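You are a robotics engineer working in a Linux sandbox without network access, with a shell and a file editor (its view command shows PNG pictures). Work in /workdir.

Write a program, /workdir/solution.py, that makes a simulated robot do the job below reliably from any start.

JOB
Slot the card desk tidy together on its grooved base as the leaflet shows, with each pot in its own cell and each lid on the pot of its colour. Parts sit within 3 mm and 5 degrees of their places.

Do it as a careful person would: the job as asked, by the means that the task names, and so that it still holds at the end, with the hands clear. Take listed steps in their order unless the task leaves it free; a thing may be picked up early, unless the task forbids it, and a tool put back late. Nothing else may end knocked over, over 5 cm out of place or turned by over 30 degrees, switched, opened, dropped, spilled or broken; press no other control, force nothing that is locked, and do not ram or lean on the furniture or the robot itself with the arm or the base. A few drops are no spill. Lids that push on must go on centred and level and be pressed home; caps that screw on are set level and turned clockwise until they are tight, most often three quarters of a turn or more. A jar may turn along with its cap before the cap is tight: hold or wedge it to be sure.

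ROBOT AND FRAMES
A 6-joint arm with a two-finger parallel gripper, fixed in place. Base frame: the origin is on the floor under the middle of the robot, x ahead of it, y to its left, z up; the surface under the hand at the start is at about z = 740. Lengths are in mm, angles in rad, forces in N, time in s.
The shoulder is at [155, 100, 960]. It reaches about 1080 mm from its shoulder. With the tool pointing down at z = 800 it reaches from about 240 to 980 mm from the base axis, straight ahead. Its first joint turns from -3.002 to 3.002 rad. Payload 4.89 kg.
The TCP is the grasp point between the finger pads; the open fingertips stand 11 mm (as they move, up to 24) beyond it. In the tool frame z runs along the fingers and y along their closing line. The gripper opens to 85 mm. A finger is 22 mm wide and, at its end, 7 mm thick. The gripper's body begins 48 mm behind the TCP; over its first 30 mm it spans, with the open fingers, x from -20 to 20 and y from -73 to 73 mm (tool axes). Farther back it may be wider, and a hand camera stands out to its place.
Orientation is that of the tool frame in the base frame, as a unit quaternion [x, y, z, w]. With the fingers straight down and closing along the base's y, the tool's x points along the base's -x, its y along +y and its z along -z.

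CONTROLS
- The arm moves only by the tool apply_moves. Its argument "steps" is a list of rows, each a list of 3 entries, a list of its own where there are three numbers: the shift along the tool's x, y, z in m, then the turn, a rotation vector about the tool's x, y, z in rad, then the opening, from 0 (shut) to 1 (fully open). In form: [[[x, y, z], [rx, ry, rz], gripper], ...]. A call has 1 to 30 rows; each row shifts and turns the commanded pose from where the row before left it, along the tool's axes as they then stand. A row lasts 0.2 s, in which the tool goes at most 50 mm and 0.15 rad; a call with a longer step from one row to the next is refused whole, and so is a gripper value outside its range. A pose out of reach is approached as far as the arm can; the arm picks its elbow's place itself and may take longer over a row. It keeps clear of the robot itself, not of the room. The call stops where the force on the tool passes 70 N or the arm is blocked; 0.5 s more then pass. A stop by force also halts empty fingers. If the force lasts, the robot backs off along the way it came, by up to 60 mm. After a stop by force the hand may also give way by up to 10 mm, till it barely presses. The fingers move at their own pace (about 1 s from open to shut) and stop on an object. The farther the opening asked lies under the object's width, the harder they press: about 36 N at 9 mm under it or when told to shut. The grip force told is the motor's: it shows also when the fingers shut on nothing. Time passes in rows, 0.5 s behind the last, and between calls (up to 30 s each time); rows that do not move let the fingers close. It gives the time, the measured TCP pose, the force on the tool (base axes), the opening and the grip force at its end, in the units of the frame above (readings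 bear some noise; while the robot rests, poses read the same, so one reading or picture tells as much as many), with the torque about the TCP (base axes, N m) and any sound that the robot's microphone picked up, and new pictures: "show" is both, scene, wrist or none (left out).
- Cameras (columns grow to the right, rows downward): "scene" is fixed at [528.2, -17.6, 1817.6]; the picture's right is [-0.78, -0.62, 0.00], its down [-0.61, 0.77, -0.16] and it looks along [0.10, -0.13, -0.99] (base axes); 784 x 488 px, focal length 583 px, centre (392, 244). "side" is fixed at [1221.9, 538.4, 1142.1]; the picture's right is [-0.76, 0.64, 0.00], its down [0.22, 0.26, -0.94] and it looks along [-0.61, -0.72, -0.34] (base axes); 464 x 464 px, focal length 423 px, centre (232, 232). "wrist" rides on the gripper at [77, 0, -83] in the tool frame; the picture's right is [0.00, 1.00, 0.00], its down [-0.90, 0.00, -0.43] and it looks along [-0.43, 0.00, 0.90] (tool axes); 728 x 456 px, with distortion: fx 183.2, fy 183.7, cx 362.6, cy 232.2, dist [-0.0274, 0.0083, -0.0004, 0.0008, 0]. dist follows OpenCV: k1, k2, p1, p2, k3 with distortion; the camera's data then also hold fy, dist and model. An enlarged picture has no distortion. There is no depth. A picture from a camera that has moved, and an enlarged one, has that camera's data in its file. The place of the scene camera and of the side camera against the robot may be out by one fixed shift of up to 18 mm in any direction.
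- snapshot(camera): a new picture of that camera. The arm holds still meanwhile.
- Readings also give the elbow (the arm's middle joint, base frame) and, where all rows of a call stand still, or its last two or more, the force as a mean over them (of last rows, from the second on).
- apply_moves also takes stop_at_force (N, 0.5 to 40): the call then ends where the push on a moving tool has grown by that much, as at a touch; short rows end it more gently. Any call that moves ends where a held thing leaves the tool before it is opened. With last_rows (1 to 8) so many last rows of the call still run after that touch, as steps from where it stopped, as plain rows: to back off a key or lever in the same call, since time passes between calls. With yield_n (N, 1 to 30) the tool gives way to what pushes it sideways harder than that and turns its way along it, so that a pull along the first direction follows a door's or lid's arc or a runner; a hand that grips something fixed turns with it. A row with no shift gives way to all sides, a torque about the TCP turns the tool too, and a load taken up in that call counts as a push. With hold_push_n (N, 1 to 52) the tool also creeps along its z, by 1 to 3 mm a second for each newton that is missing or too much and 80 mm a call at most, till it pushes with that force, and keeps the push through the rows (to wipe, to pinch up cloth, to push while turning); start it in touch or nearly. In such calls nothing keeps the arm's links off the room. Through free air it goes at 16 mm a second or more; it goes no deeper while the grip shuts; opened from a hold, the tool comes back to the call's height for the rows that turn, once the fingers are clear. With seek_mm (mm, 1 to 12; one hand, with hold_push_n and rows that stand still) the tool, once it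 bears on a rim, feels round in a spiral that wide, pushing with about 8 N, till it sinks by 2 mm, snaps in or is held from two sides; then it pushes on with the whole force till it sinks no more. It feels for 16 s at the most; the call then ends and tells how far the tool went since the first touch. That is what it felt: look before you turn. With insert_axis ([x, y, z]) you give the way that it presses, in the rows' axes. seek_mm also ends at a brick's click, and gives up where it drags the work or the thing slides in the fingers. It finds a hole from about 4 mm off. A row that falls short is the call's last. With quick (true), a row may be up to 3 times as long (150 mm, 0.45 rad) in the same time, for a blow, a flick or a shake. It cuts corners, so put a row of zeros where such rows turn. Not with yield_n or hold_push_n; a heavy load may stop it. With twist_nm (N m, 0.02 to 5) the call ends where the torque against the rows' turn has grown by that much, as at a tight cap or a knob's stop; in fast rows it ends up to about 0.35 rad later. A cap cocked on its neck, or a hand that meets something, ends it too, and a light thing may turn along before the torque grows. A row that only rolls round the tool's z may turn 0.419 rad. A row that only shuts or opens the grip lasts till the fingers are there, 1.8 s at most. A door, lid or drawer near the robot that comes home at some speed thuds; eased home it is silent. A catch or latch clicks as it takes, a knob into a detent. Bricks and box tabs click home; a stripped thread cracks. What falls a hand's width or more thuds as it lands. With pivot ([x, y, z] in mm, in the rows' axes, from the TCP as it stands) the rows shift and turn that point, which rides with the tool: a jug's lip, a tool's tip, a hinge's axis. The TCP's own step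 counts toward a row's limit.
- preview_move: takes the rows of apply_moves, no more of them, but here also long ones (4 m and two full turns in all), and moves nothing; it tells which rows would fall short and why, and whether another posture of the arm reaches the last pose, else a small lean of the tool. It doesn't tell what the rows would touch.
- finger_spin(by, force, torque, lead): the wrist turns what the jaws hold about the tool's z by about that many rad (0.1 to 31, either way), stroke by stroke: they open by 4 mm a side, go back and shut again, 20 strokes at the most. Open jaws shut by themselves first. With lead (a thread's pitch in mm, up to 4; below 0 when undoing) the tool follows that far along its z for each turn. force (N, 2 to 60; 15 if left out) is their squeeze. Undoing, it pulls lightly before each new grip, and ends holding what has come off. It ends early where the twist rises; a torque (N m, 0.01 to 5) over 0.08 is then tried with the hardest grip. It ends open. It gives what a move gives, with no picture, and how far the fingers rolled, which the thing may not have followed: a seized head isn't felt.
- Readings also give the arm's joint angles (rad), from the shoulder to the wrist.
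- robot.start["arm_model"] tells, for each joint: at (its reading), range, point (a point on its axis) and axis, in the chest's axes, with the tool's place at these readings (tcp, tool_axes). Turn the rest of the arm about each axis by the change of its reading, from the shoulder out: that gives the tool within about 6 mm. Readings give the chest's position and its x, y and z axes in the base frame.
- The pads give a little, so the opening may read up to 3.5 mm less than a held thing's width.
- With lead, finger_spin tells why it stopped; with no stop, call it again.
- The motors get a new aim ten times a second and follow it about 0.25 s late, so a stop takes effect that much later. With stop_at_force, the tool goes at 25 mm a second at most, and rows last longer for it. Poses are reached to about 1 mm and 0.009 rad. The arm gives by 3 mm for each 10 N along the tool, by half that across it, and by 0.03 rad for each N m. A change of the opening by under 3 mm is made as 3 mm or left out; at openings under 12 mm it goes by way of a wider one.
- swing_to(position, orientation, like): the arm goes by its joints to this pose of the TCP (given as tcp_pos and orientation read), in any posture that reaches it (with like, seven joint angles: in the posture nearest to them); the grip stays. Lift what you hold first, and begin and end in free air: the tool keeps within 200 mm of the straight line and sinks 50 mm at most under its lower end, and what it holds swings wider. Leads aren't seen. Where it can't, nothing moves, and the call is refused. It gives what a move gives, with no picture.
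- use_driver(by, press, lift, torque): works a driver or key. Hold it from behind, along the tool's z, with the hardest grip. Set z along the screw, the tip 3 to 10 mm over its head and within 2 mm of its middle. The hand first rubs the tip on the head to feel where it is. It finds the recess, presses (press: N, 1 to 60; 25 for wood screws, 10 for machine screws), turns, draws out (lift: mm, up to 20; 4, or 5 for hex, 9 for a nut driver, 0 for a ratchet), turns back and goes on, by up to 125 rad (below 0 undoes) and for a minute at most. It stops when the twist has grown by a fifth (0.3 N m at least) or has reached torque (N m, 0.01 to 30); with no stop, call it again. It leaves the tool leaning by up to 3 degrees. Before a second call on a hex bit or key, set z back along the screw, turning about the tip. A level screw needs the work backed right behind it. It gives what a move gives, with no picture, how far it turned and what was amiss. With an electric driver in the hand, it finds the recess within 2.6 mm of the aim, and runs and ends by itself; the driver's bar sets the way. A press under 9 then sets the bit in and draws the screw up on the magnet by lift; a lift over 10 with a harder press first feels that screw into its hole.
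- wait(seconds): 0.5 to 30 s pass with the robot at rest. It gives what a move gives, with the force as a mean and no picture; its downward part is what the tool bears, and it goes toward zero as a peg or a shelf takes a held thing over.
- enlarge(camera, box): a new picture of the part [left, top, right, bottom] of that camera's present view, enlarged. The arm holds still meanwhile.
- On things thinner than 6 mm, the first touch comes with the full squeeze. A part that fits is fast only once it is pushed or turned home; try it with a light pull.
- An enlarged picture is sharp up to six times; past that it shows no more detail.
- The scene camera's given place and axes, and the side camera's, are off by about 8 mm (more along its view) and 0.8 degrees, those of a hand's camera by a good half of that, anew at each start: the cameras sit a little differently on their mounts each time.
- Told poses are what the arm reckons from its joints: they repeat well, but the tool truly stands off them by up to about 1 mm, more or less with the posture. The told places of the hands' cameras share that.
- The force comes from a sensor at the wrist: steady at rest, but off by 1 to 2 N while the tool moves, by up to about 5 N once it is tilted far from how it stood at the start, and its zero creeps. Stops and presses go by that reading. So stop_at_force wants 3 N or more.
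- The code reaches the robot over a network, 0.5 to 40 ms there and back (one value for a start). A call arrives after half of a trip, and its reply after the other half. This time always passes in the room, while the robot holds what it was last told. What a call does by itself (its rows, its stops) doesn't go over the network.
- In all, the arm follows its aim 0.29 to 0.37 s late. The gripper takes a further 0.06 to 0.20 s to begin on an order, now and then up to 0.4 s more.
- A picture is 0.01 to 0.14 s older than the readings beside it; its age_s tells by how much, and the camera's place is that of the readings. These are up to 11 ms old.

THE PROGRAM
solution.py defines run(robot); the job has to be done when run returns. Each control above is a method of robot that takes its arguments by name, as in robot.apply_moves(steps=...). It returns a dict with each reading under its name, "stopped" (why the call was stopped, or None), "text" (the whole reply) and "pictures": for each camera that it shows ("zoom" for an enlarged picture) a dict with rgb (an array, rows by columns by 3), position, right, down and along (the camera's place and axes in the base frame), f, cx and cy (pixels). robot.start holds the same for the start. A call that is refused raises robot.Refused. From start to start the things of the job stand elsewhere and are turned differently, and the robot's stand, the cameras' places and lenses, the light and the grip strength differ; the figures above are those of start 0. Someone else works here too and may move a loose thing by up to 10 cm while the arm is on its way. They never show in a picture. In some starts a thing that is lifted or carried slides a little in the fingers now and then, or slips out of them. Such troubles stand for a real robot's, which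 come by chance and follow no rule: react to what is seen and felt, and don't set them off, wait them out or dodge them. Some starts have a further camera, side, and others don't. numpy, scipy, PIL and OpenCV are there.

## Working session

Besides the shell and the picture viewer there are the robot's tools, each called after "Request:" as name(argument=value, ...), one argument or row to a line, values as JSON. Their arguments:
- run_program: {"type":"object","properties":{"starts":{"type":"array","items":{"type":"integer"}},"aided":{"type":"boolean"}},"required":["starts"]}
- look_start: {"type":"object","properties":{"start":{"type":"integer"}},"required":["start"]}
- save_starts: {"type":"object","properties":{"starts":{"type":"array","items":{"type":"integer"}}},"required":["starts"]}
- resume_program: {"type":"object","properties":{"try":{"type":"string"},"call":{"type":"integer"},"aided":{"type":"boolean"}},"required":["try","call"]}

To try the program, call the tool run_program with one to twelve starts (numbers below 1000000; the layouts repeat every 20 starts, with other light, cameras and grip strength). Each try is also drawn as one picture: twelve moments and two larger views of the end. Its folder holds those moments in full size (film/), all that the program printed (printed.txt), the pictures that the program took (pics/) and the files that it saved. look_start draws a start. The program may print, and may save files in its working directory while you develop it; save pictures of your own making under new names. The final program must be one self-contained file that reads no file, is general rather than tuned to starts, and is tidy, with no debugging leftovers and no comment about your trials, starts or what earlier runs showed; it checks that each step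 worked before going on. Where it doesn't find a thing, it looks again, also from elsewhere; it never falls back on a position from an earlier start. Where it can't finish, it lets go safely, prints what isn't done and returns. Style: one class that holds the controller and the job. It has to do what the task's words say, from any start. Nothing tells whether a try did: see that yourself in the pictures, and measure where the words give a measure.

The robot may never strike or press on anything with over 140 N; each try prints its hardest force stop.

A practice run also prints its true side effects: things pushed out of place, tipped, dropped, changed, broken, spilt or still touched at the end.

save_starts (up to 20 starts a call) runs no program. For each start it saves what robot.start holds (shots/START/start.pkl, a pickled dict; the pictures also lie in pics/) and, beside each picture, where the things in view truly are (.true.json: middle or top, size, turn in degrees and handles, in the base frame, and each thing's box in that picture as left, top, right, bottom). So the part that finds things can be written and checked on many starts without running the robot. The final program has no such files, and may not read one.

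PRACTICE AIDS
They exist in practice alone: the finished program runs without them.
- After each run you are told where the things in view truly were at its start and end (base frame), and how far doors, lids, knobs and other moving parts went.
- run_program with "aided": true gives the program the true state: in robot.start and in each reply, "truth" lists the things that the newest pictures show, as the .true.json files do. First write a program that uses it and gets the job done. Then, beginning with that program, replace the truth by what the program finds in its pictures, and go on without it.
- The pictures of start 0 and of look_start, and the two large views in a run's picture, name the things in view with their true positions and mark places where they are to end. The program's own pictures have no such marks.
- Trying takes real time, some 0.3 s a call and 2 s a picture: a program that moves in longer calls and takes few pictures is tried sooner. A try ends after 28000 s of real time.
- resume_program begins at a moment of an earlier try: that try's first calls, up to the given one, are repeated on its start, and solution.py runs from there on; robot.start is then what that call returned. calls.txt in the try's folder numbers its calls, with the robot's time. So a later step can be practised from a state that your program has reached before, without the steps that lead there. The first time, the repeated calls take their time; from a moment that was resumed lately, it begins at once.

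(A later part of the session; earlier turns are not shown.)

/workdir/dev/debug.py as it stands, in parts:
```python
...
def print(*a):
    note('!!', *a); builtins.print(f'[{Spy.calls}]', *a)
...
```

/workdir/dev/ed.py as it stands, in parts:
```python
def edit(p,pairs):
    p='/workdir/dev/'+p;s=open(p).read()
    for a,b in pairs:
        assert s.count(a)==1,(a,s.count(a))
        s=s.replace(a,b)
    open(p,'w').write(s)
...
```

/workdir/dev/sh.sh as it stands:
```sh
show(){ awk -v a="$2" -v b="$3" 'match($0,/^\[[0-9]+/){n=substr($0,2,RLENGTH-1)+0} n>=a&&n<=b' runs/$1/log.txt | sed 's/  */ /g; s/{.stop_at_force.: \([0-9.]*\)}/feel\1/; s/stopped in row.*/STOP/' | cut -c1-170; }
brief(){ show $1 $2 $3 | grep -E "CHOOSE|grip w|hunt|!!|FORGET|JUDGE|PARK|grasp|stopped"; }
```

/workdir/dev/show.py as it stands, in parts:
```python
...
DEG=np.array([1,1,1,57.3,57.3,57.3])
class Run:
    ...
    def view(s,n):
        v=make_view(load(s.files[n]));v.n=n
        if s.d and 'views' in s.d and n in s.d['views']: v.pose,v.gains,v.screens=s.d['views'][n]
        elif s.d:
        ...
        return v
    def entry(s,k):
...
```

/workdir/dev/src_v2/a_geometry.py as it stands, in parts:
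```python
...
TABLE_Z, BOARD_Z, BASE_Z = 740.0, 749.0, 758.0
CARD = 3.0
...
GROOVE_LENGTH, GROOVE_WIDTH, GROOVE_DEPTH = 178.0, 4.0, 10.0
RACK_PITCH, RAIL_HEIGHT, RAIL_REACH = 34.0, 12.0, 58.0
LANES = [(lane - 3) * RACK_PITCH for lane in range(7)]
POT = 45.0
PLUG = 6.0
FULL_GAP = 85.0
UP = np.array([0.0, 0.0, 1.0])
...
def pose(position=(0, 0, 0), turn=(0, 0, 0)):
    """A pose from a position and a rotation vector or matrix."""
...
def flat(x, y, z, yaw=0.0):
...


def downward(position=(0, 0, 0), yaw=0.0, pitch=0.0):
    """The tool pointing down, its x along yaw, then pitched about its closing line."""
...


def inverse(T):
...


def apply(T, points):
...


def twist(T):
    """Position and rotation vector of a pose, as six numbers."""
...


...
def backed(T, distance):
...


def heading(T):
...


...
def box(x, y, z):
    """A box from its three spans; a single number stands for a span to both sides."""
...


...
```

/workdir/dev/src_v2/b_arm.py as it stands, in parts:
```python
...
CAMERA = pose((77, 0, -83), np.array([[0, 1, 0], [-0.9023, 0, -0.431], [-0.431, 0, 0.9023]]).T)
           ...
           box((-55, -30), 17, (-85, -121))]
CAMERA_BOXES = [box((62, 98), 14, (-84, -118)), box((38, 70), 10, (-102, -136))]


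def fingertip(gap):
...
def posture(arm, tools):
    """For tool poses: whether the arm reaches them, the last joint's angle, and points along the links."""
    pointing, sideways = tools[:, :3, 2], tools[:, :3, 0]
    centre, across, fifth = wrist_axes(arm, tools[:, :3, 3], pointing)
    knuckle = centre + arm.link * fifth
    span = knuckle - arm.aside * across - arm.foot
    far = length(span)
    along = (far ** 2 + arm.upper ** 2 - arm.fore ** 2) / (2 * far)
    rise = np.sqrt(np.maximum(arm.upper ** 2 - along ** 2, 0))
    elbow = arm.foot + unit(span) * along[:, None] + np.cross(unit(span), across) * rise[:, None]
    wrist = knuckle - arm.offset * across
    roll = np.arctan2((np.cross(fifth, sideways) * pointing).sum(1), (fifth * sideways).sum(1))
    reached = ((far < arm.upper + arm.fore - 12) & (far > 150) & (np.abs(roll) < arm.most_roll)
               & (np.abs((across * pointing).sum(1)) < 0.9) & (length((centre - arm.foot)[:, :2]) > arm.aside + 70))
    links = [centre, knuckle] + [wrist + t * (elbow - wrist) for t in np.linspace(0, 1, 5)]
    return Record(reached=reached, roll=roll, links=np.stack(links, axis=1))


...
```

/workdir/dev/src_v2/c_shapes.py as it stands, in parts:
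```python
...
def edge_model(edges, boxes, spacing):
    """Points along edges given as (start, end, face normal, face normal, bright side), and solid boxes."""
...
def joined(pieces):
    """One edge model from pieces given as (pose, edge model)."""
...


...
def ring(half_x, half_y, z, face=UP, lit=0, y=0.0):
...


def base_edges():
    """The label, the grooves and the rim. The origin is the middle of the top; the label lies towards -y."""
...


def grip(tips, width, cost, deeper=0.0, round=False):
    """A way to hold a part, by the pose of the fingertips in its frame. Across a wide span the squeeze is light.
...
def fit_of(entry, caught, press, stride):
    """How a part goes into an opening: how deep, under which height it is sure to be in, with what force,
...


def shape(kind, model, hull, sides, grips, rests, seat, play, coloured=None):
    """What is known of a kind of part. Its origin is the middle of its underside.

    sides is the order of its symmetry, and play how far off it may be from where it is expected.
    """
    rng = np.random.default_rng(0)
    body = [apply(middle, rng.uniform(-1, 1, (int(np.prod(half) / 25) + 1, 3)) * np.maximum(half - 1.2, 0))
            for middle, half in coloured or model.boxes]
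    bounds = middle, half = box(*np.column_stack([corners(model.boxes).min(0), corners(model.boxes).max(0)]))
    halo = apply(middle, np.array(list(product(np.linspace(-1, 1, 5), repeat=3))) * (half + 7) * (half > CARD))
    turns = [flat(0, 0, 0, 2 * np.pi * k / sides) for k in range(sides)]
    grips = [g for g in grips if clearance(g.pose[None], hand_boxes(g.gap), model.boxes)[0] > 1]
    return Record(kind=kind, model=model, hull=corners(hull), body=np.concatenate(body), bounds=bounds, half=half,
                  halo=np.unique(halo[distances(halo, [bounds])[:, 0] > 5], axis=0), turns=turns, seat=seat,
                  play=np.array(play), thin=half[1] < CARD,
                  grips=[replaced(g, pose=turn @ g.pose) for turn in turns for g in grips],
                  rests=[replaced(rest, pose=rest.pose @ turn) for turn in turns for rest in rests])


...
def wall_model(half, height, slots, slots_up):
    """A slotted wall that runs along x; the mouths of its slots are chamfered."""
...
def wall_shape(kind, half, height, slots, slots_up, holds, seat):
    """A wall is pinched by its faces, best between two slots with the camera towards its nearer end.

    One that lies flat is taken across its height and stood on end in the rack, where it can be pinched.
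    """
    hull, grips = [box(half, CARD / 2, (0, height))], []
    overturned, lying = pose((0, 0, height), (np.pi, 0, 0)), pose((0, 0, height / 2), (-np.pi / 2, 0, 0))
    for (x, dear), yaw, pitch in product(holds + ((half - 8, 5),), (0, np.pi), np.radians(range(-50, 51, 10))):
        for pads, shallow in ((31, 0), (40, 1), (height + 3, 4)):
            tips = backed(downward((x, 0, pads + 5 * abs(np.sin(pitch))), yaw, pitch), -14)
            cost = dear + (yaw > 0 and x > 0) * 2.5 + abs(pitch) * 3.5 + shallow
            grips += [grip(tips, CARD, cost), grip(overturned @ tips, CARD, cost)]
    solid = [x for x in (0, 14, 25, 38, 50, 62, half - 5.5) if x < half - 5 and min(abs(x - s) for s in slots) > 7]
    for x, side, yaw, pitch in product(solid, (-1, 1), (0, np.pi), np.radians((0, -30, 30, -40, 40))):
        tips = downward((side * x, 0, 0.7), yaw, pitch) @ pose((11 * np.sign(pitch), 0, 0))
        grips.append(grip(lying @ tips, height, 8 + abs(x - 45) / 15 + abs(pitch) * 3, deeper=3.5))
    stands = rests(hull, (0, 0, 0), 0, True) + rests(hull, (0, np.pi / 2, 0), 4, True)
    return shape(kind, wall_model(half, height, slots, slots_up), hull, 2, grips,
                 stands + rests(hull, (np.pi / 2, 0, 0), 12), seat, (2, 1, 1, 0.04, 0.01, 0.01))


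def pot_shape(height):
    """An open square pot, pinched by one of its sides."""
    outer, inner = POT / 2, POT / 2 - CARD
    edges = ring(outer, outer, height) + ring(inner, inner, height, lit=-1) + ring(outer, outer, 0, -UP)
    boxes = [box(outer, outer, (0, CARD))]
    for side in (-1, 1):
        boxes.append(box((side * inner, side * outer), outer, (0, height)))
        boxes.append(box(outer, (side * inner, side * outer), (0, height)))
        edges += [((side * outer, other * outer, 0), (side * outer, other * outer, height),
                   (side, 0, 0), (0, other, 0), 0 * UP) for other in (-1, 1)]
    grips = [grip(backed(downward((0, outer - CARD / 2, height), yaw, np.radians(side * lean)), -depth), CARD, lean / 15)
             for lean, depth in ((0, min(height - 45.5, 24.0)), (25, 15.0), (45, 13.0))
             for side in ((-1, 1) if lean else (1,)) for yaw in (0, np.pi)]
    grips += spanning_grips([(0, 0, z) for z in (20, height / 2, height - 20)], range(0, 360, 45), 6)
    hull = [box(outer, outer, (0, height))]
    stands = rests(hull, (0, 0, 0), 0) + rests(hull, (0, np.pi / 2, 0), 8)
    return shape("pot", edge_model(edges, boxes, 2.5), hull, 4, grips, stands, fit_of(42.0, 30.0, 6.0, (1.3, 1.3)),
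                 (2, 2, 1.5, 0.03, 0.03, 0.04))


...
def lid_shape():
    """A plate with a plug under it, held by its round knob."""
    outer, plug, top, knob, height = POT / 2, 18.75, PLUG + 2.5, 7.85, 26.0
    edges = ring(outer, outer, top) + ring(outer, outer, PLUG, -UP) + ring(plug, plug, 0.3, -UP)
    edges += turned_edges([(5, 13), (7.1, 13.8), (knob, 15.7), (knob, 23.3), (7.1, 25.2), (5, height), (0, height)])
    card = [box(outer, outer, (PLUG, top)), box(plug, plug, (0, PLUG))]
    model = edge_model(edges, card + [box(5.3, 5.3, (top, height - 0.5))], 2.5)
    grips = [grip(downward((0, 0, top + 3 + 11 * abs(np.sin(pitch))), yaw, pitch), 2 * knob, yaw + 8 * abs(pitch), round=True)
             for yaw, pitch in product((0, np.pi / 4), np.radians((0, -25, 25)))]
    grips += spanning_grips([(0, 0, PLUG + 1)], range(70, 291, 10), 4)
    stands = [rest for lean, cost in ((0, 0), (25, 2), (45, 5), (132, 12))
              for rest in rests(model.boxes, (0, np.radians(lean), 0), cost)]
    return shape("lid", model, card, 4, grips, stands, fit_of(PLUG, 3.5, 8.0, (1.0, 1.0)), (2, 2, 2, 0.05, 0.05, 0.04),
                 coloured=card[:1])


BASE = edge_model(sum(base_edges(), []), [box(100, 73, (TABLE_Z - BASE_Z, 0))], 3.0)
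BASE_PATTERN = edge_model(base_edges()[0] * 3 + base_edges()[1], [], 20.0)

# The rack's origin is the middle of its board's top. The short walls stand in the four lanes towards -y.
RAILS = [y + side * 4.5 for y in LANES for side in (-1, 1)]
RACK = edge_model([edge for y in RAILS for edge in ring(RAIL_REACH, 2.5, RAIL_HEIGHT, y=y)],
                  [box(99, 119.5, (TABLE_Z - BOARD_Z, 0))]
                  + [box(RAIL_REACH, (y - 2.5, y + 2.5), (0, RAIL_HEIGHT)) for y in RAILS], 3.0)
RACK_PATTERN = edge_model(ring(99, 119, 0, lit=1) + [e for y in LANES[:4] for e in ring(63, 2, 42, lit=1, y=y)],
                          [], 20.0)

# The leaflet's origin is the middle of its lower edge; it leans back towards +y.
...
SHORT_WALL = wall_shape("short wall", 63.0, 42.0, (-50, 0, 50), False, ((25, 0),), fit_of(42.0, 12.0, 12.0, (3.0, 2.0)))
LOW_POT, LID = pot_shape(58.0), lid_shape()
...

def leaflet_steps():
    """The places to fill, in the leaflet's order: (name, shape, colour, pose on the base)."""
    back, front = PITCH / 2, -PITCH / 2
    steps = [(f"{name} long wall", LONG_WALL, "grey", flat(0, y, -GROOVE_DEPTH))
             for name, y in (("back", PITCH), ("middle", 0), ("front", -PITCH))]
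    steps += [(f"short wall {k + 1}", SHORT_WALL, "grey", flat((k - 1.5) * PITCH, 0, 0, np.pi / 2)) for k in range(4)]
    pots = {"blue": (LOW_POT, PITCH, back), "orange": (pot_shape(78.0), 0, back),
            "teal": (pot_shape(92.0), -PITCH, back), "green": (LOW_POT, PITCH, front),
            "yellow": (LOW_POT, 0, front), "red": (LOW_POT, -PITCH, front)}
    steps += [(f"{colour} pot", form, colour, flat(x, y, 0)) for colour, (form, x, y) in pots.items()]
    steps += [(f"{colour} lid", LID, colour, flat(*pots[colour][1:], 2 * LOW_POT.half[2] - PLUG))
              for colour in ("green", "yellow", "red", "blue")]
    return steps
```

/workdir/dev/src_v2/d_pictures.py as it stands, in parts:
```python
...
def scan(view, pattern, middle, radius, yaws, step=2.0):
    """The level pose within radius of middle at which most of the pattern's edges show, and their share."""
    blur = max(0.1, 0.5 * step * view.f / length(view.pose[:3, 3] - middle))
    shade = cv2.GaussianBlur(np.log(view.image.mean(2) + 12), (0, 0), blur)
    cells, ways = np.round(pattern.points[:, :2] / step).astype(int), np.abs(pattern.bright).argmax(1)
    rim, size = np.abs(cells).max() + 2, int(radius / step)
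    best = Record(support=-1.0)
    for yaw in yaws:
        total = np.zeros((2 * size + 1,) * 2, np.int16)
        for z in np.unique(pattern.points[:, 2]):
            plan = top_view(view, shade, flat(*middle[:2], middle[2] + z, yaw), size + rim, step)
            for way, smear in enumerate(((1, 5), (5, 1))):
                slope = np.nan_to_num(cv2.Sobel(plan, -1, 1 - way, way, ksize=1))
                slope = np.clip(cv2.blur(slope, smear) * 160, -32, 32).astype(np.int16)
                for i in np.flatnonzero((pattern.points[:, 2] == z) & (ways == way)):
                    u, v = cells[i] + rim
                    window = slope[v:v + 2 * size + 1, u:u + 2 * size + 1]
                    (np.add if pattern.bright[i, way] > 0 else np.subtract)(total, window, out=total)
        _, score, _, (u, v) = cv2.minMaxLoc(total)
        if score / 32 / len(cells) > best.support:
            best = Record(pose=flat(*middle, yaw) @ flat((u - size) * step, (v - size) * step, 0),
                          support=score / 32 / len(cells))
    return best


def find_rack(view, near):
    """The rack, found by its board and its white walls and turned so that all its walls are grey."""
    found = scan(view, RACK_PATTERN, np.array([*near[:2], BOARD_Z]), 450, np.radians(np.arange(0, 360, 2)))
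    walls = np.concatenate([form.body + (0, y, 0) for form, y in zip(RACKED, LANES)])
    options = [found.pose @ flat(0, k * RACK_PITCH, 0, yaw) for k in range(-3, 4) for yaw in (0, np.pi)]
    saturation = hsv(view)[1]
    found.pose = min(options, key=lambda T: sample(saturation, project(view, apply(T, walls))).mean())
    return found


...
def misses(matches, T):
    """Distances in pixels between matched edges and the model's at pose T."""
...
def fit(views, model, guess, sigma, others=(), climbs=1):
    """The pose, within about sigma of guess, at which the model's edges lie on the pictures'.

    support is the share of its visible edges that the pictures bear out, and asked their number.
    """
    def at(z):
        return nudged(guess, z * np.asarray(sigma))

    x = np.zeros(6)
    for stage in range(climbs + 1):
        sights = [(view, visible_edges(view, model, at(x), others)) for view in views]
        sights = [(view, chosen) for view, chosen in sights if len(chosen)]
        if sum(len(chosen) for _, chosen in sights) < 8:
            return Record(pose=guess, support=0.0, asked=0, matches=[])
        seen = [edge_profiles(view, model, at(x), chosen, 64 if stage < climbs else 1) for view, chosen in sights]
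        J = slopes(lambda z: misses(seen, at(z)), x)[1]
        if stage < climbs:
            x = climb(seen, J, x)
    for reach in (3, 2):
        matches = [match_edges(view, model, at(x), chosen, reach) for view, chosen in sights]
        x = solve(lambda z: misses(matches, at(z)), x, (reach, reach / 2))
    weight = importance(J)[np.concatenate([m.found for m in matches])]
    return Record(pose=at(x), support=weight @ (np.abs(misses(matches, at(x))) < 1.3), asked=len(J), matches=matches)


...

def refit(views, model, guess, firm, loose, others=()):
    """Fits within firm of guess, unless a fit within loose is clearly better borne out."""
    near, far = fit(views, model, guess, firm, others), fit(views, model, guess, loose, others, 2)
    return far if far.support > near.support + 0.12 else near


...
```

View /workdir/runs/016_start6/film.png

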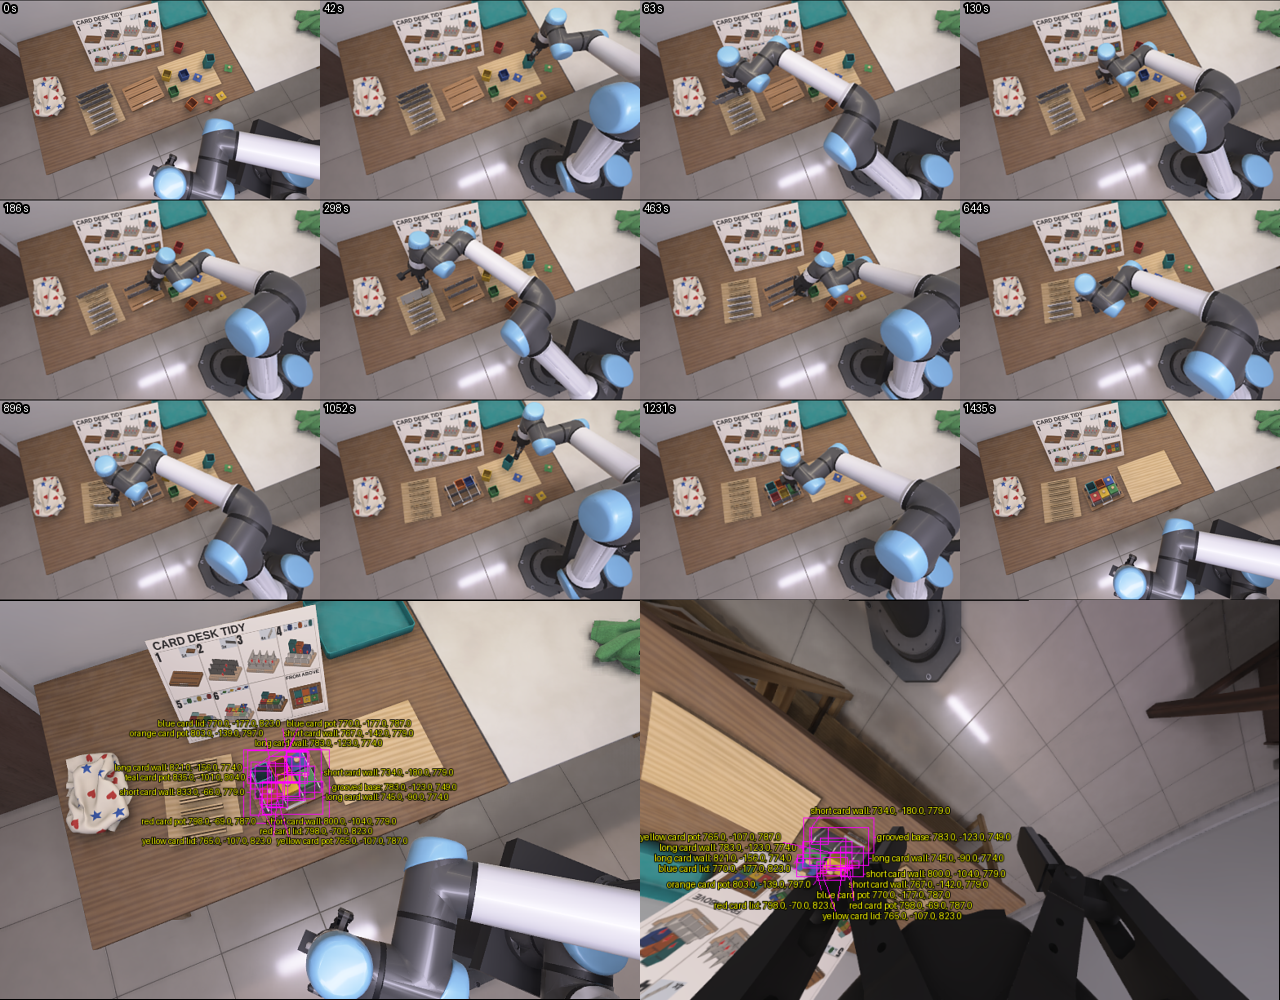

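View /workdir/pics/a.png

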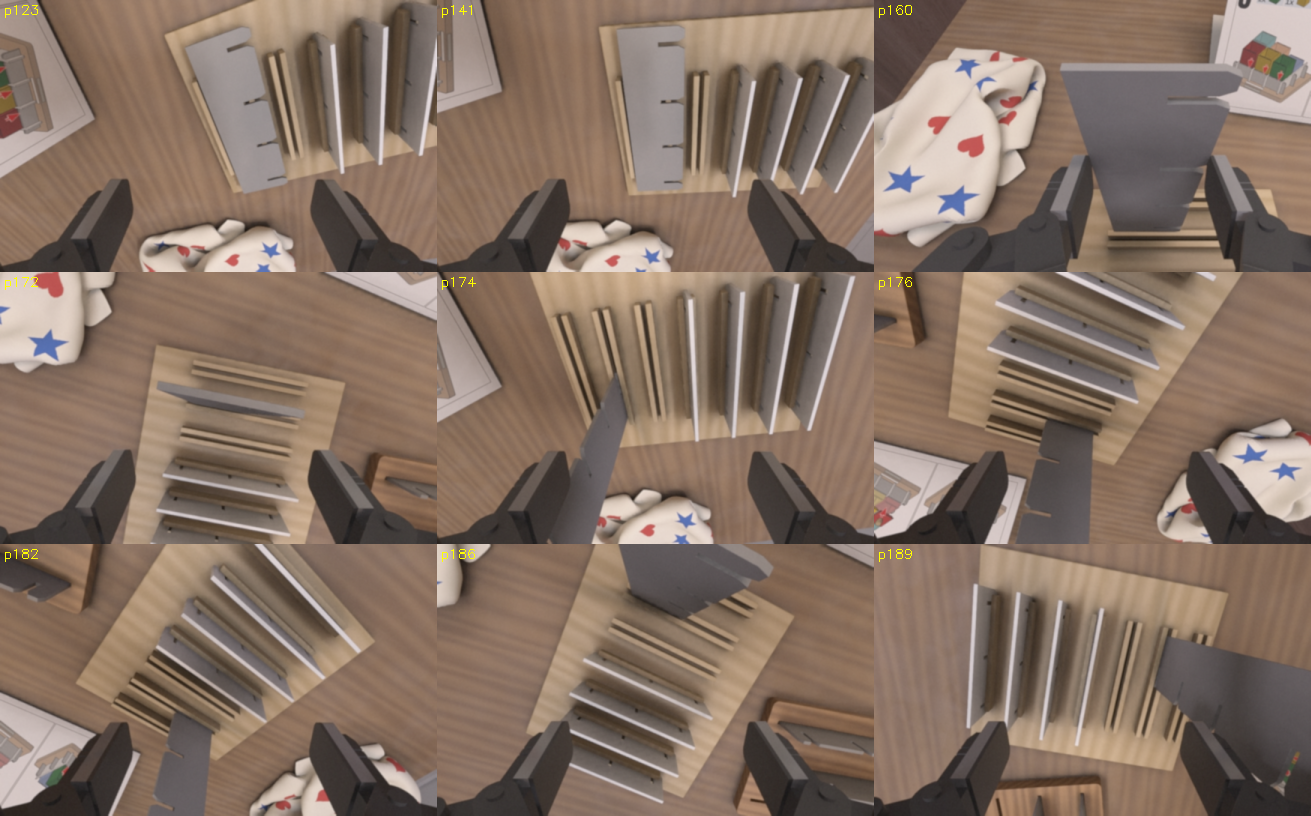

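```bash
cd /workdir && . dev/sh.sh && show 016_start17 225 300 | head -70; cat > dev/t_rack2.py <<'E'
from show import *
R=Run('16_6');rack=R.d['rack']
P=edge_model(ring(99,119,0,lit=1),[],10.0)
for n in (123,141,160,172,174,176,178,182,184,186,189,266,268,302,336,397,414):
    v=R.view(n)
    f=scan(v,P,rack[:3,3],130,heading(rack)+np.radians(np.arange(-50,51,2)))
    g=fit([v],RACK,f.pose,(3,3,.3,.002,.002,.02))
    print(n,round(f.support,2),(twist(inverse(rack)@f.pose)*DEG)[[0,1,5]].round(1),round(g.support,2),g.asked,(twist(inverse(rack)@g.pose)*DEG)[[0,1,5]].round(1))
E
cd dev && python3 t_rack2.py
```

```text
[227 t394 c41] hold change (tool axes) [ 0.91 0.39 0.07 0.08 -0.16 0.16]
 fit#145 socket pic [227] sup 0.94/398 [-0.71 0.1 -0.05 -0.11 -0.03 0.05]
[228 t395 c41] in goal [ 0.49 -0.32 66.81 -0.05 0.02 0.11] F [-0.3, -0.5, -0.1] gap 2.8 
[229 t397 c41] feel6 in goal [-0.1 0.62 46.22 -0.04 0.02 -0.36] F [-0.2, -0.6, 0.0] gap 2.8 
[230 t398 c41] in goal [-0.31 -0.81 46.21 -0.04 0.02 -0.36] F [0.0, -1.0, 0.5] gap 2.8 
[231 t399 c41] in goal [ 0.37 -0.21 46.01 -0.04 0.02 -0.36] F [-0.1, -0.5, 0.3] gap 2.8 
[232 t404 c41] feel6.0 in goal [ 0.54 0.24 0.42 -0.04 0.02 -0.36] F [-0.3, -0.6, 0.5] gap 2.8 STOP
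 fit#146 track_base pic [236] sup 0.83/554 [-0.44 0.33 0.03 -0. 0. 0.01]
 fit#147 track_base pic [236] sup 0.89/157 [-0. -0.05 -0.01 0. 0. -0.02]
 fit#148 measure pic [236] sup 0.99/161 [ 0.56 0.36 0.2 0.03 0.25 -0.35]
 fit#149 measure pic [236] sup 0.97/161 [ 0.41 0.85 0.55 0.38 0.46 -0.44]
[236 t408 c41] JUDGE orange pot True [ 0.44 0.23 0.15 -0.07 0.22 -0.29] base [ 716.98 -178.15 -137.78]
[236 t408 c41] CHOOSE teal pot at [ 344.38 -320.25 762.84] up [-0. 1. 0.] yaw 42
[236 t408 c42] grip w 3.0 [21. 7.73 99.73] z [-0. -0.71 -0.71] x [ 0. 0.71 -0.71] tilt 45
 fit#150 measure pic [239] sup 0.70/271 [ 0.2 0.12 0.28 -0.04 0.11 -0.22]
 fit#151 measure pic [239] sup 0.74/222 [ 0.34 0.17 0.33 -0.07 0.06 0.02]
[242 t421 c42] grasp [-0.18 -0.23 0.61 -0.55 -0.27 0.19] gap 0.0 35.2 F [-0.8, -0.2, -1.0]
!! teal pot: the fingers missed it
[244 t424 c42] FORGET teal pot [ 344.79 -320.27 762.99] 
 hunt#167 pics [247, 249, 251, 254] teal pot merit 0.93 sup 0.95/731 at [ 331.68 -309.03 763. ] up [-0. -1. 0.]
[254 t443 c49] CHOOSE teal pot at [ 331.68 -309.03 763. ] up [-0. -1. 0.] yaw 45
[254 t443 c58] grip w 45.0 [ -0. -14.58 72. ] z [ 0. 1. -0.] x [-0. 0. 1.] tilt 0
 fit#168 measure pic [257] sup 0.93/188 [ 0.3 -1.08 -0.27 -0.44 0.04 -0.29]
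 fit#169 measure pic [257] sup 0.92/188 [ 0.3 -1.11 -0.27 -0.45 0.04 -0.3 ]
[261 t470 c58] grasp [ 0.43 -0.28 0.15 0.16 -0.07 -0.27] gap 45.2 16.9 F [-0.2, -0.4, -0.1]
[262 t471 c58] PARK
 fit#170 check_hold pic [266] sup 0.89/154 [ 0.47 -0.2 0.61 -0.06 -0.07 0.05]
 fit#171 check_hold pic [266] sup 0.83/156 [ 0.37 -0.25 0.91 -0.08 0.01 0.25]
[266 t482 c60] hold change (tool axes) [ 0.47 -0.2 0.61 -0.06 -0.07 0.05]
 fit#172 park pic [266] sup 0.86/237 [ 0.16 -0.35 0.09 0. 0.01 -0.04]
[268 t486 c60] stopped STOP
!! teal pot: it needs another hold
[271 t490 c60] FORGET teal pot [879.69 38.41 785.41] 
 hunt#181 pics [273, 275, 277, 279] teal pot merit 0.93 sup 0.93/798 at [879.45 38.85 784.77] up [ 0. -1. -0.]
[279 t504 c68] CHOOSE teal pot at [879.45 38.85 784.77] up [ 0. -1. -0.] yaw 43
[279 t504 c69] grip w 3.0 [21. -7.73 99.73] z [ 0. 0.71 -0.71] x [-0. -0.71 -0.71] tilt 45
 fit#189 measure pic [282] sup 0.88/222 [-0.16 0.9 0.26 0.21 -0.15 -0.06]
 fit#190 measure pic [282] sup 0.78/222 [-0. -1.4 0.03 -0.93 -0.23 -0.07]
[286 t522 c69] grasp [ 0.13 -0.05 -0.15 0.35 0.13 0.04] gap 2.8 38.5 F [0.7, -0.5, 2.6]
 fit#191 check_hold pic [291] sup 0.70/132 [ 0.53 0.59 -0.57 -0.24 0.32 -0.09]
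 fit#192 check_hold pic [291] sup 0.77/129 [ 1.27 0.18 -1.6 -0.57 -1.7 0.62]
[291 t533 c69] hold change (tool axes) [ 0.53 0.59 -0.57 -0.24 0.32 -0.09]
 fit#193 socket pic [291] sup 0.97/121 [ 0.28 -1.07 0.2 -0.15 0.01 0.14]
[292 t534 c69] in goal [-0.31 0.59 66.93 -0.08 -0.03 -0.01] F [0.9, 0.4, -0.5] gap 2.8 
[293 t536 c69] feel6 in goal [-0.19 -0.96 45.63 -0.08 -0.03 -0.01] F [0.3, 0.4, -0.1] gap 2.8 
[294 t536 c69] in goal [ 0.25 0.26 45.33 -0.08 -0.03 -0.01] F [0.5, 0.8, -0.2] gap 2.8 
[295 t541 c69] feel6.0 in goal [ 0.33 0.21 -0.23 -0.14 0.11 0.05] F [0.4, 0.4, 0.7] gap 2.8 STOP
 fit#194 track_base pic [299] sup 0.76/617 [ 0.24 -0.66 0.03 -0.01 0. -0. ]
 fit#195 track_base pic [299] sup 0.97/46 [ 0. 0.01 0.01 -0. 0. 0.12]
 fit#196 measure pic [299] sup 0.99/147 [ 0.52 0.34 -0.13 0.13 0. -0.33]
 fit#197 measure pic [299] sup 1.00/146 [ 0.44 0.85 -0.29 0.26 0.04 -0.34]
[299 t546 c69] JUDGE teal pot True [-0.14 0.32 0.07 -0.15 0.14 -0.31] base [ 716.36 -177.83 -137.67]
[299 t546 c69] CHOOSE green pot at [ 540.94 -311.1 777.89] up [0.01 0.01 1. ] yaw 42
[299 t546 c71] grip w 3.0 [21. -0. 69.43] z [ 0. -0. -1.] x [0. 1. 0.] tilt 0
 fit#198 measure pic [302] sup 0.95/222 [-0.9 -0.7 0.46 -0.67 0.28 0.04]
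 fit#199 measure pic [302] sup 0.94/181 [-0.83 -0.61 0.77 -0.72 0.35 -0.07]
123 0.48 [ 0. -2.  0.] 0.48 484 [0.  0.3 0.1]
141 0.64 [ 0. -2.  0.] 0.48 559 [-0.   0.5 -0.1]
160 0.24 [-64.5 100.    8. ] 0.27 234 [-71.3  99.3   9.4]
172 0.6 [ 0. -2.  0.] 0.66 441 [0.6 0.4 0. ]
174 0.52 [ 12.8  21.8 -12. ] 0.47 560 [ 12.9  27.1 -11.2]
176 0.56 [ 26.2  90.8 -10. ] 0.46 523 [ 26.  102.8 -11. ]
178 0.68 [ 18.4  40.8 -14. ] 0.59 525 [ 19.7  46.5 -14.3]
182 0.68 [ 20.3  48.5 -14. ] 0.7 550 [ 19.   47.3 -14.3]
184 0.62 [ 13.6  21.4 -14. ] 0.58 541 [ 10.2  14.3 -14.3]
186 0.65 [ 14.   31.5 -14. ] 0.6 549 [ 19.1  47.3 -14.3]
189 0.8 [ 19.4  44.6 -14. ] 0.61 560 [ 19.7  46.9 -14.3]
266 0.58 [ 20.3  48.5 -14. ] 0.6 413 [ 18.7  46.9 -14.2]
268 0.47 [ 18.4  40.8 -14. ] 0.59 640 [ 19.   46.4 -14.2]
302 0.6 [ 18.4  49.  -14. ] 0.81 488 [ 18.7  46.7 -14.2]
336 0.69 [ 17.9  47.1 -14. ] 0.89 560 [ 18.3  46.8 -14.2]
397 0.59 [ 17.9  47.1 -14. ] 0.87 560 [ 20.3  47.6 -14.1]
414 0.68 [ 20.3  48.5 -14. ] 0.91 434 [ 19.   48.3 -14.2]
```

```bash
cd /workdir && . dev/sh.sh && grep -n "teal" runs/016_start17/log.txt | head; grep -n teal runs/016_start16/log.txt | head; python3 - <<'E'
import sys;sys.path[:0]=['/workdir/dev']
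from show import *
R=Run('16_17')
for k,e in enumerate(R.log):
    if e['caller']=='hunt' and k<100: print(k,round(e['support'],2),apply(e['pose'],(0,0,46)).round(1),e['pose'][:3,2].round(2))
R=Run('16_6')
wall=R.entry(119).pose
import json
T=[R.view(n).told@inverse(CAMERA) for n in (172,174,176,178)]
print([t[:3,3].round() for t in T])
E
python3 dev/show.py 16_17 3 0.6 150 167 p247
```

```text
21:      recognise pic 25 teal pot merit 1.01 at [ 344.3 -320.2  763.1] tilt 90
24:      recognise pic 27 teal pot merit 1.11 at [ 344.33 -320.1   762.65] tilt 90
27:      recognise pic 29 teal pot merit 1.23 at [ 344.44 -320.4   762.88] tilt 90
30:      recognise pic 31 teal pot merit 1.19 at [ 344.47 -320.25  762.93] tilt 90
31:      hunt#53 pics [25, 27, 29, 31] teal pot merit 0.96 sup 0.97/764 at [ 344.38 -320.25  762.84] up [-0.  1.  0.]
214:[236 t408 c41] CHOOSE teal pot at [ 344.38 -320.25  762.84] up [-0.  1.  0.] yaw 42
219:!! teal pot: the fingers missed it
220:[244 t424 c42]   FORGET teal pot [ 344.79 -320.27  762.99]  
221:      hunt#167 pics [247, 249, 251, 254] teal pot merit 0.93 sup 0.95/731 at [ 331.68 -309.03  763.  ] up [-0. -1.  0.]
222:[254 t443 c49] CHOOSE teal pot at [ 331.68 -309.03  763.  ] up [-0. -1.  0.] yaw 45
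18:      recognise pic 26 teal pot merit 1.23 at [ 513.52 -594.88  761.99] tilt 90
19:      recognise pic 28 teal pot merit 1.20 at [ 513.51 -594.64  762.2 ] tilt 90
20:      recognise pic 30 teal pot merit 1.22 at [ 513.2  -594.98  762.33] tilt 89
21:      recognise pic 32 teal pot merit 1.27 at [ 513.13 -594.65  762.57] tilt 90
22:      hunt#44 pics [26, 28, 30, 32] teal pot merit 0.98 sup 0.98/872 at [ 513.27 -594.75  762.54] up [-0.  1.  0.]
241:[273 t466 c43] CHOOSE teal pot at [ 513.27 -594.75  762.54] up [-0.  1.  0.] yaw 25
252:!! teal pot: it needs another hold
253:[290 t521 c64]   FORGET teal pot [812.16  95.71 784.39]  
254:      hunt#157 pics [292, 294, 296, 298] teal pot merit 0.95 sup 0.95/744 at [812.3   95.89 784.51] up [-0.  1.  0.]
255:[298 t535 c71] CHOOSE teal pot at [812.3   95.89 784.51] up [-0.  1.  0.] yaw 8
53 0.97 [ 344.4 -320.3  762.8] [ 0.67 -0.74  0.  ]
54 0.38 [ 346.9 -317.9  766.2] [ 0.67 -0.74  0.  ]
55 0.34 [ 347.9 -321.3  769.4] [-0.7   0.7  -0.16]
56 0.93 [ 344.4 -320.2  762.8] [-0.67  0.74 -0.  ]
57 0.97 [ 344.4 -320.2  762.8] [ 0.67 -0.74  0.  ]
58 0.97 [ 344.4 -320.3  762.8] [ 0.67 -0.74  0.  ]
59 0.4 [ 340.9 -323.5  769.5] [ 0.67 -0.74  0.  ]
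60 0.26 [ 349.7 -313.9  792.9] [-0.67  0.75  0.  ]
61 0.36 [ 348.  -316.9  769.8] [-0.67  0.74 -0.  ]
62 0.94 [ 344.4 -320.2  762.8] [-0.67  0.74  0.  ]
63 0.94 [ 344.4 -320.2  762.8] [-0.67  0.74  0.  ]
64 0.22 [ 344.3 -320.4  779.8] [-0.67  0.74 -0.02]
65 0.41 [ 340.2 -324.   770.5] [-0.67  0.74 -0.  ]
66 0.97 [ 344.4 -320.2  762.8] [ 0.67 -0.74  0.  ]
67 0.36 [ 345.1 -323.1  758.2] [ 0.68 -0.72  0.12]
68 0.39 [ 341.3 -322.9  760. ] [ 0.67 -0.74 -0.  ]
[array([1009.,   35.,  902.]), array([981., -15., 901.]), array([981.,  38., 901.]), array([1011.,   -3.,  902.])]
```

View /workdir/pics/a.png

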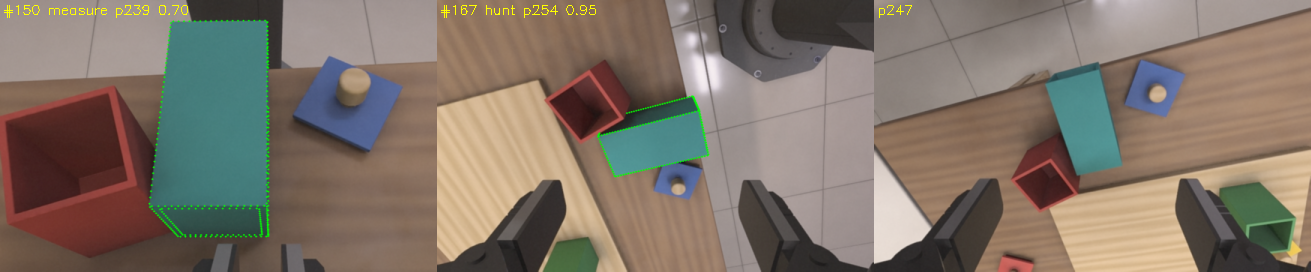

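```bash
cd /workdir
cp -r dev/src dev/src_v2b; cd dev && cat > /tmp/p1.py <<'E'
import sys;sys.path.insert(0,'/workdir/dev')
from ed import *
edit('src/a_geometry.py',[('''PLUG = 6.0
''','''PLUG, LID_Z = 6.0, 810.0
LEVELS = [TABLE_Z, BASE_Z - GROOVE_DEPTH, BOARD_Z, BASE_Z, BOARD_Z + RAIL_HEIGHT, LID_Z]
''')])
edit('src/b_arm.py',[('''CAMERA_BOXES = [box((62, 98), 14, (-84, -118)), box((38, 70), 10, (-102, -136))]
''','''CAMERA_BOXES = [box((62, 98), 14, (-84, -118)), box((38, 70), 10, (-102, -136))]
LEAST_BEARING = -1.82  # Turned farther to the right, the forearm meets the robot's own stand.
'''),
('''    reached = ((far < arm.upper + arm.fore - 12) & (far > 150) & (np.abs(roll) < arm.most_roll)
''','''    reached = ((far < arm.upper + arm.fore - 12) & (far > 150) & (np.abs(roll) < arm.most_roll)
               & (np.arctan2(-across[:, 0], across[:, 1]) > LEAST_BEARING)
''')])
edit('src/c_shapes.py',[
('''def shape(kind, model, hull, sides, grips, rests, seat, play, coloured=None):
    """What is known of a kind of part. Its origin is the middle of its underside.

    sides is the order of its symmetry, and play how far off it may be from where it is expected.
    """''','''def shape(kind, model, marks, hull, sides, grips, rests, seat, play, coloured=None):
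    """What is known of a kind of part. Its origin is the middle of its underside.

    marks are edges that stand out from above, sides is the order of its symmetry, and play is how far off
    it may be from where it is expected.
    """'''),
('''                  play=np.array(play), thin=half[1] < CARD,
''','''                  play=np.array(play), thin=half[1] < CARD, marks=edge_model(marks, [], 20.0),
'''),
('''    return shape(kind, wall_model(half, height, slots, slots_up), hull, 2, grips,
''','''    return shape(kind, wall_model(half, height, slots, slots_up), ring(half, 2, height, lit=1), hull, 2, grips,
'''),
('''    edges = ring(outer, outer, height) + ring(inner, inner, height, lit=-1) + ring(outer, outer, 0, -UP)
''','''    mouth = ring(inner, inner, height, lit=-1)
    edges = ring(outer, outer, height) + mouth + ring(outer, outer, 0, -UP)
'''),
('''    grips = [grip(backed(downward((0, outer - CARD / 2, height), yaw, np.radians(side * lean)), -depth), CARD, lean / 15)
''','''    rim = (0, outer - CARD / 2, height)
    grips = [grip(backed(downward(rim, yaw, np.radians(side * lean)), -depth), CARD, lean / 15)
'''),
('''    return shape("pot", edge_model(edges, boxes, 2.5), hull, 4, grips, stands, fit_of(42.0, 30.0, 6.0, (1.3, 1.3)),
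                 (2, 2, 1.5, 0.03, 0.03, 0.04))''','''    return shape("pot", edge_model(edges, boxes, 2.5), mouth, hull, 4, grips, stands,
                 fit_of(42.0, 30.0, 6.0, (1.3, 1.3)), (2, 2, 1.5, 0.03, 0.03, 0.04))'''),
('PLUG + 2.5, 7.85','PLUG + CARD, 7.85'),
('''    grips = [grip(downward((0, 0, top + 3 + 11 * abs(np.sin(pitch))), yaw, pitch), 2 * knob, yaw + 8 * abs(pitch), round=True)
             for yaw, pitch in product((0, np.pi / 4), np.radians((0, -25, 25)))]
''','''    grips = [grip(downward((0, 0, top + 2.5 + 11 * abs(np.sin(pitch))), yaw, pitch), 2 * knob, yaw + 8 * abs(pitch),
                  round=True) for yaw, pitch in product((0, np.pi / 4), np.radians((0, -25, 25, -45, 45)))]
'''),
('''    return shape("lid", model, card, 4, grips, stands, fit_of(PLUG, 3.5, 8.0, (1.0, 1.0)), (2, 2, 2, 0.05, 0.05, 0.04),
                 coloured=card[:1])
''','''    return shape("lid", model, ring(7, 7, height, lit=1), card, 4, grips, stands, fit_of(PLUG, 3.5, 8.0, (1.0, 1.0)),
                 (2, 2, 2, 0.05, 0.05, 0.04), coloured=card[:1])
'''),
('''BASE_PATTERN = edge_model(base_edges()[0] * 3 + base_edges()[1], [], 20.0)
''','''BASE.marks = edge_model(base_edges()[0] * 3 + base_edges()[1], [], 20.0)
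'''),
('''RACK = edge_model([edge for y in RAILS for edge in ring(RAIL_REACH, 2.5, RAIL_HEIGHT, y=y)],
''','''RACK_RIM = ring(99, 119, 0, lit=1)
RACK = edge_model(RACK_RIM + [edge for y in RAILS for edge in ring(RAIL_REACH, 2.5, RAIL_HEIGHT, y=y)],
'''),
('''RACK_PATTERN = edge_model(ring(99, 119, 0, lit=1) + [e for y in LANES[:4] for e in ring(63, 2, 42, lit=1, y=y)],
                          [], 20.0)
''','''RACK.marks = edge_model(RACK_RIM, [], 20.0)
'''),
('flat(*pots[colour][1:], 2 * LOW_POT.half[2] - PLUG))','flat(*pots[colour][1:], LID_Z - BASE_Z))'),
('''def leaflet_steps():''','''def standing(form, T):
    """A pose and its play. If it is nearly level on one of the known surfaces, it is made exactly so."""
    level = min(LEVELS, key=lambda z: abs(z - T[2, 3]))
    if T[2, 2] < 0.995 or abs(level - T[2, 3]) > 3:
        return T, form.play
    return flat(*T[:2, 3], level, heading(T)), form.play * (1, 1, 0.2, 1 if form.thin else 0.2, 0.2, 1)


def leaflet_steps():'''),
])
edit('src/d_pictures.py',[
('''    cells, ways = np.round(pattern.points[:, :2] / step).astype(int), np.abs(pattern.bright).argmax(1)
''','''    cells, ways = np.round(pattern.points[:, :2] / step).astype(int), np.abs(pattern.bright).argmax(1)
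    levels = pattern.points[:, 2].round()
'''),
('for z in np.unique(pattern.points[:, 2]):','for z in np.unique(levels):'),
('(pattern.points[:, 2] == z) & (ways == way)','(levels == z) & (ways == way)'),
('''    found = scan(view, RACK_PATTERN, np.array([*near[:2], BOARD_Z]), 450, np.radians(np.arange(0, 360, 2)))
''','''    marks = joined([(np.eye(4), RACK.marks)] + [(flat(0, y, 0), SHORT_WALL.marks) for y in LANES[:4]])
    found = scan(view, marks, np.array([*near[:2], BOARD_Z]), 450, np.radians(np.arange(0, 360, 2)))
'''),
('''    support is the share of its visible edges that the pictures bear out, and asked their number.
''','''    support is the share of its visible edge points that the pictures bear out, and asked their number;
    score counts those borne out against the rest.
'''),
('return Record(pose=guess, support=0.0, asked=0, matches=[])','return Record(pose=guess, support=0.0, asked=0, score=0.0, matches=[])'),
('''    return Record(pose=at(x), support=weight @ (np.abs(misses(matches, at(x))) < 1.3), asked=len(J), matches=matches)
''','''    hits = np.abs(misses(matches, at(x))) < 1.3
    return Record(pose=at(x), support=weight @ hits, asked=len(J), score=hits.sum() - 0.6 * len(J), matches=matches)
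'''),
('''def refit(views, model, guess, firm, loose, others=()):
    """Fits within firm of guess, unless a fit within loose is clearly better borne out."""
    near, far = fit(views, model, guess, firm, others), fit(views, model, guess, loose, others, 2)
    return far if far.support > near.support + 0.12 else near
''','''def prefer(expected, other, margin):
    """The expected fit, unless the other is better borne out by a margin."""
    return other if other.support > expected.support + margin else expected


def refine(views, form, guess, others):
    """A part's pose near guess. A pot's two ends look alike, so it is also tried end for end."""
    found = prefer(fit(views, form.model, *standing(form, guess), others),
                   fit(views, form.model, guess, 2.5 * form.play, others, 2), 0.12)
    if form.kind == "pot":
        turned = found.pose @ pose(2 * form.half[2] * UP, (np.pi, 0, 0))
        other = fit(views, form.model, turned, form.play / 2, others)
        if other.score > found.score + 12 and other.support > 0.6:
            return other
    return found
'''),
])
E
python3 /tmp/p1.py; cat > t_flip.py <<'E'
from show import *
import glob
steps={n:(f,c) for n,f,c,_ in leaflet_steps()}
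forms={}
for n,(f,c) in steps.items(): forms[len(f.model.points)]=f
for run in sys.argv[1:]:
    R=Run(run);prev=None
    for k,e in enumerate(R.log):
        if e['caller']!='measure' or e['climbs']!=1: continue
        f=forms.get(len(e['model']['points']))
        if f is None or f.kind!='pot': continue
        e=R.entry(k)
        a=prefer(fit(e.views,f.model,*standing(f,e.guess),e.others),fit(e.views,f.model,e.guess,2.5*f.play,e.others,2),.12)
        b=fit(e.views,f.model,a.pose@pose(2*f.half[2]*UP,(np.pi,0,0)),f.play/2,e.others)
        print(f'{run}#{k}:{a.support:.2f}/{a.score:.0f}|{b.support:.2f}/{b.score:.0f}',end='  ')
    print()
E
python3 t_flip.py 16_17 16_16 16_6 16_3 16_5 16_1
```

```text
16_17#132:0.97/65|1.00/51  16_17#139:0.99/59|0.99/34  16_17#141:1.00/77|1.00/56  16_17#148:0.99/62|0.97/39  16_17#150:0.70/18|0.95/57  16_17#168:0.93/59|1.00/51  16_17#189:0.88/58|1.00/65  16_17#196:0.99/58|1.00/34  16_17#198:0.94/60|0.95/59  16_17#205:0.99/64|0.99/34  16_17#207:1.00/72|1.00/51  16_17#214:0.99/58|0.98/33  16_17#216:0.96/79|0.96/59  16_17#223:0.92/58|0.92/33  16_17#263:0.96/67|0.93/42  16_17#265:0.92/65|0.89/41  
16_16#126:0.99/70|1.00/51  16_16#133:0.91/43|0.99/33  16_16#135:1.00/79|1.00/58  16_16#142:0.98/63|0.97/40  16_16#144:1.00/52|0.71/16  16_16#165:0.96/72|0.95/52  16_16#172:1.00/46|1.00/26  16_16#174:0.99/72|1.00/51  16_16#181:0.92/50|0.86/23  16_16#183:0.99/72|1.00/51  16_16#190:0.98/56|0.99/34  16_16#192:0.99/71|1.00/51  16_16#199:0.97/56|0.98/33  16_16#239:0.94/62|0.95/42  16_16#241:0.96/73|0.95/49  
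16_6#330:1.00/72|1.00/51  16_6#337:0.89/47|0.85/24  16_6#339:0.97/79|0.99/56  16_6#346:0.98/61|0.95/37  16_6#348:1.00/79|1.00/58  16_6#366:1.00/80|1.00/59  16_6#373:0.98/65|0.96/40  16_6#375:1.00/72|1.00/51  16_6#382:0.96/54|0.96/33  16_6#384:0.99/70|0.98/48  16_6#391:0.99/58|0.99/34  16_6#393:0.94/75|0.95/56  16_6#400:0.96/55|0.93/30  16_6#459:0.90/56|0.86/35  16_6#461:0.88/60|0.83/36  
16_3#93:0.97/67|1.00/52  16_3#100:0.99/58|0.95/32  16_3#102:1.00/79|1.00/58  16_3#109:0.97/60|0.94/36  16_3#111:0.99/81|1.00/62  16_3#118:0.97/59|0.95/35  16_3#120:0.97/67|0.98/48  16_3#127:0.93/52|0.90/39  16_3#129:1.00/71|0.99/50  16_3#136:0.99/58|0.99/34  16_3#138:1.00/72|1.00/51  16_3#145:0.98/57|0.96/34  16_3#185:0.96/67|0.96/44  16_3#187:0.97/72|0.96/49  
16_5#97:1.00/72|1.00/51  16_5#104:0.92/50|0.86/26  16_5#106:1.00/79|0.99/57  16_5#113:0.96/59|0.94/36  16_5#115:0.99/98|0.99/80  16_5#122:0.99/63|1.00/40  16_5#124:0.95/78|0.94/56  16_5#131:0.99/62|0.97/34  16_5#133:1.00/72|1.00/51  16_5#140:0.99/58|0.99/34  16_5#142:1.00/72|1.00/51  16_5#149:0.99/57|0.97/32  16_5#198:0.94/66|0.92/43  16_5#200:0.95/69|0.97/47  
16_1#140:0.96/64|1.00/52  16_1#147:0.87/44|0.88/24  16_1#149:0.96/70|0.98/55  16_1#156:0.98/61|0.96/37  16_1#158:1.00/83|1.00/62  16_1#165:0.96/63|1.00/39  16_1#167:1.00/73|1.00/52  16_1#174:0.98/57|0.96/33  16_1#176:0.98/69|0.98/50  16_1#183:0.99/59|0.99/35  16_1#185:0.99/72|1.00/52  16_1#192:0.98/57|0.94/42  
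```

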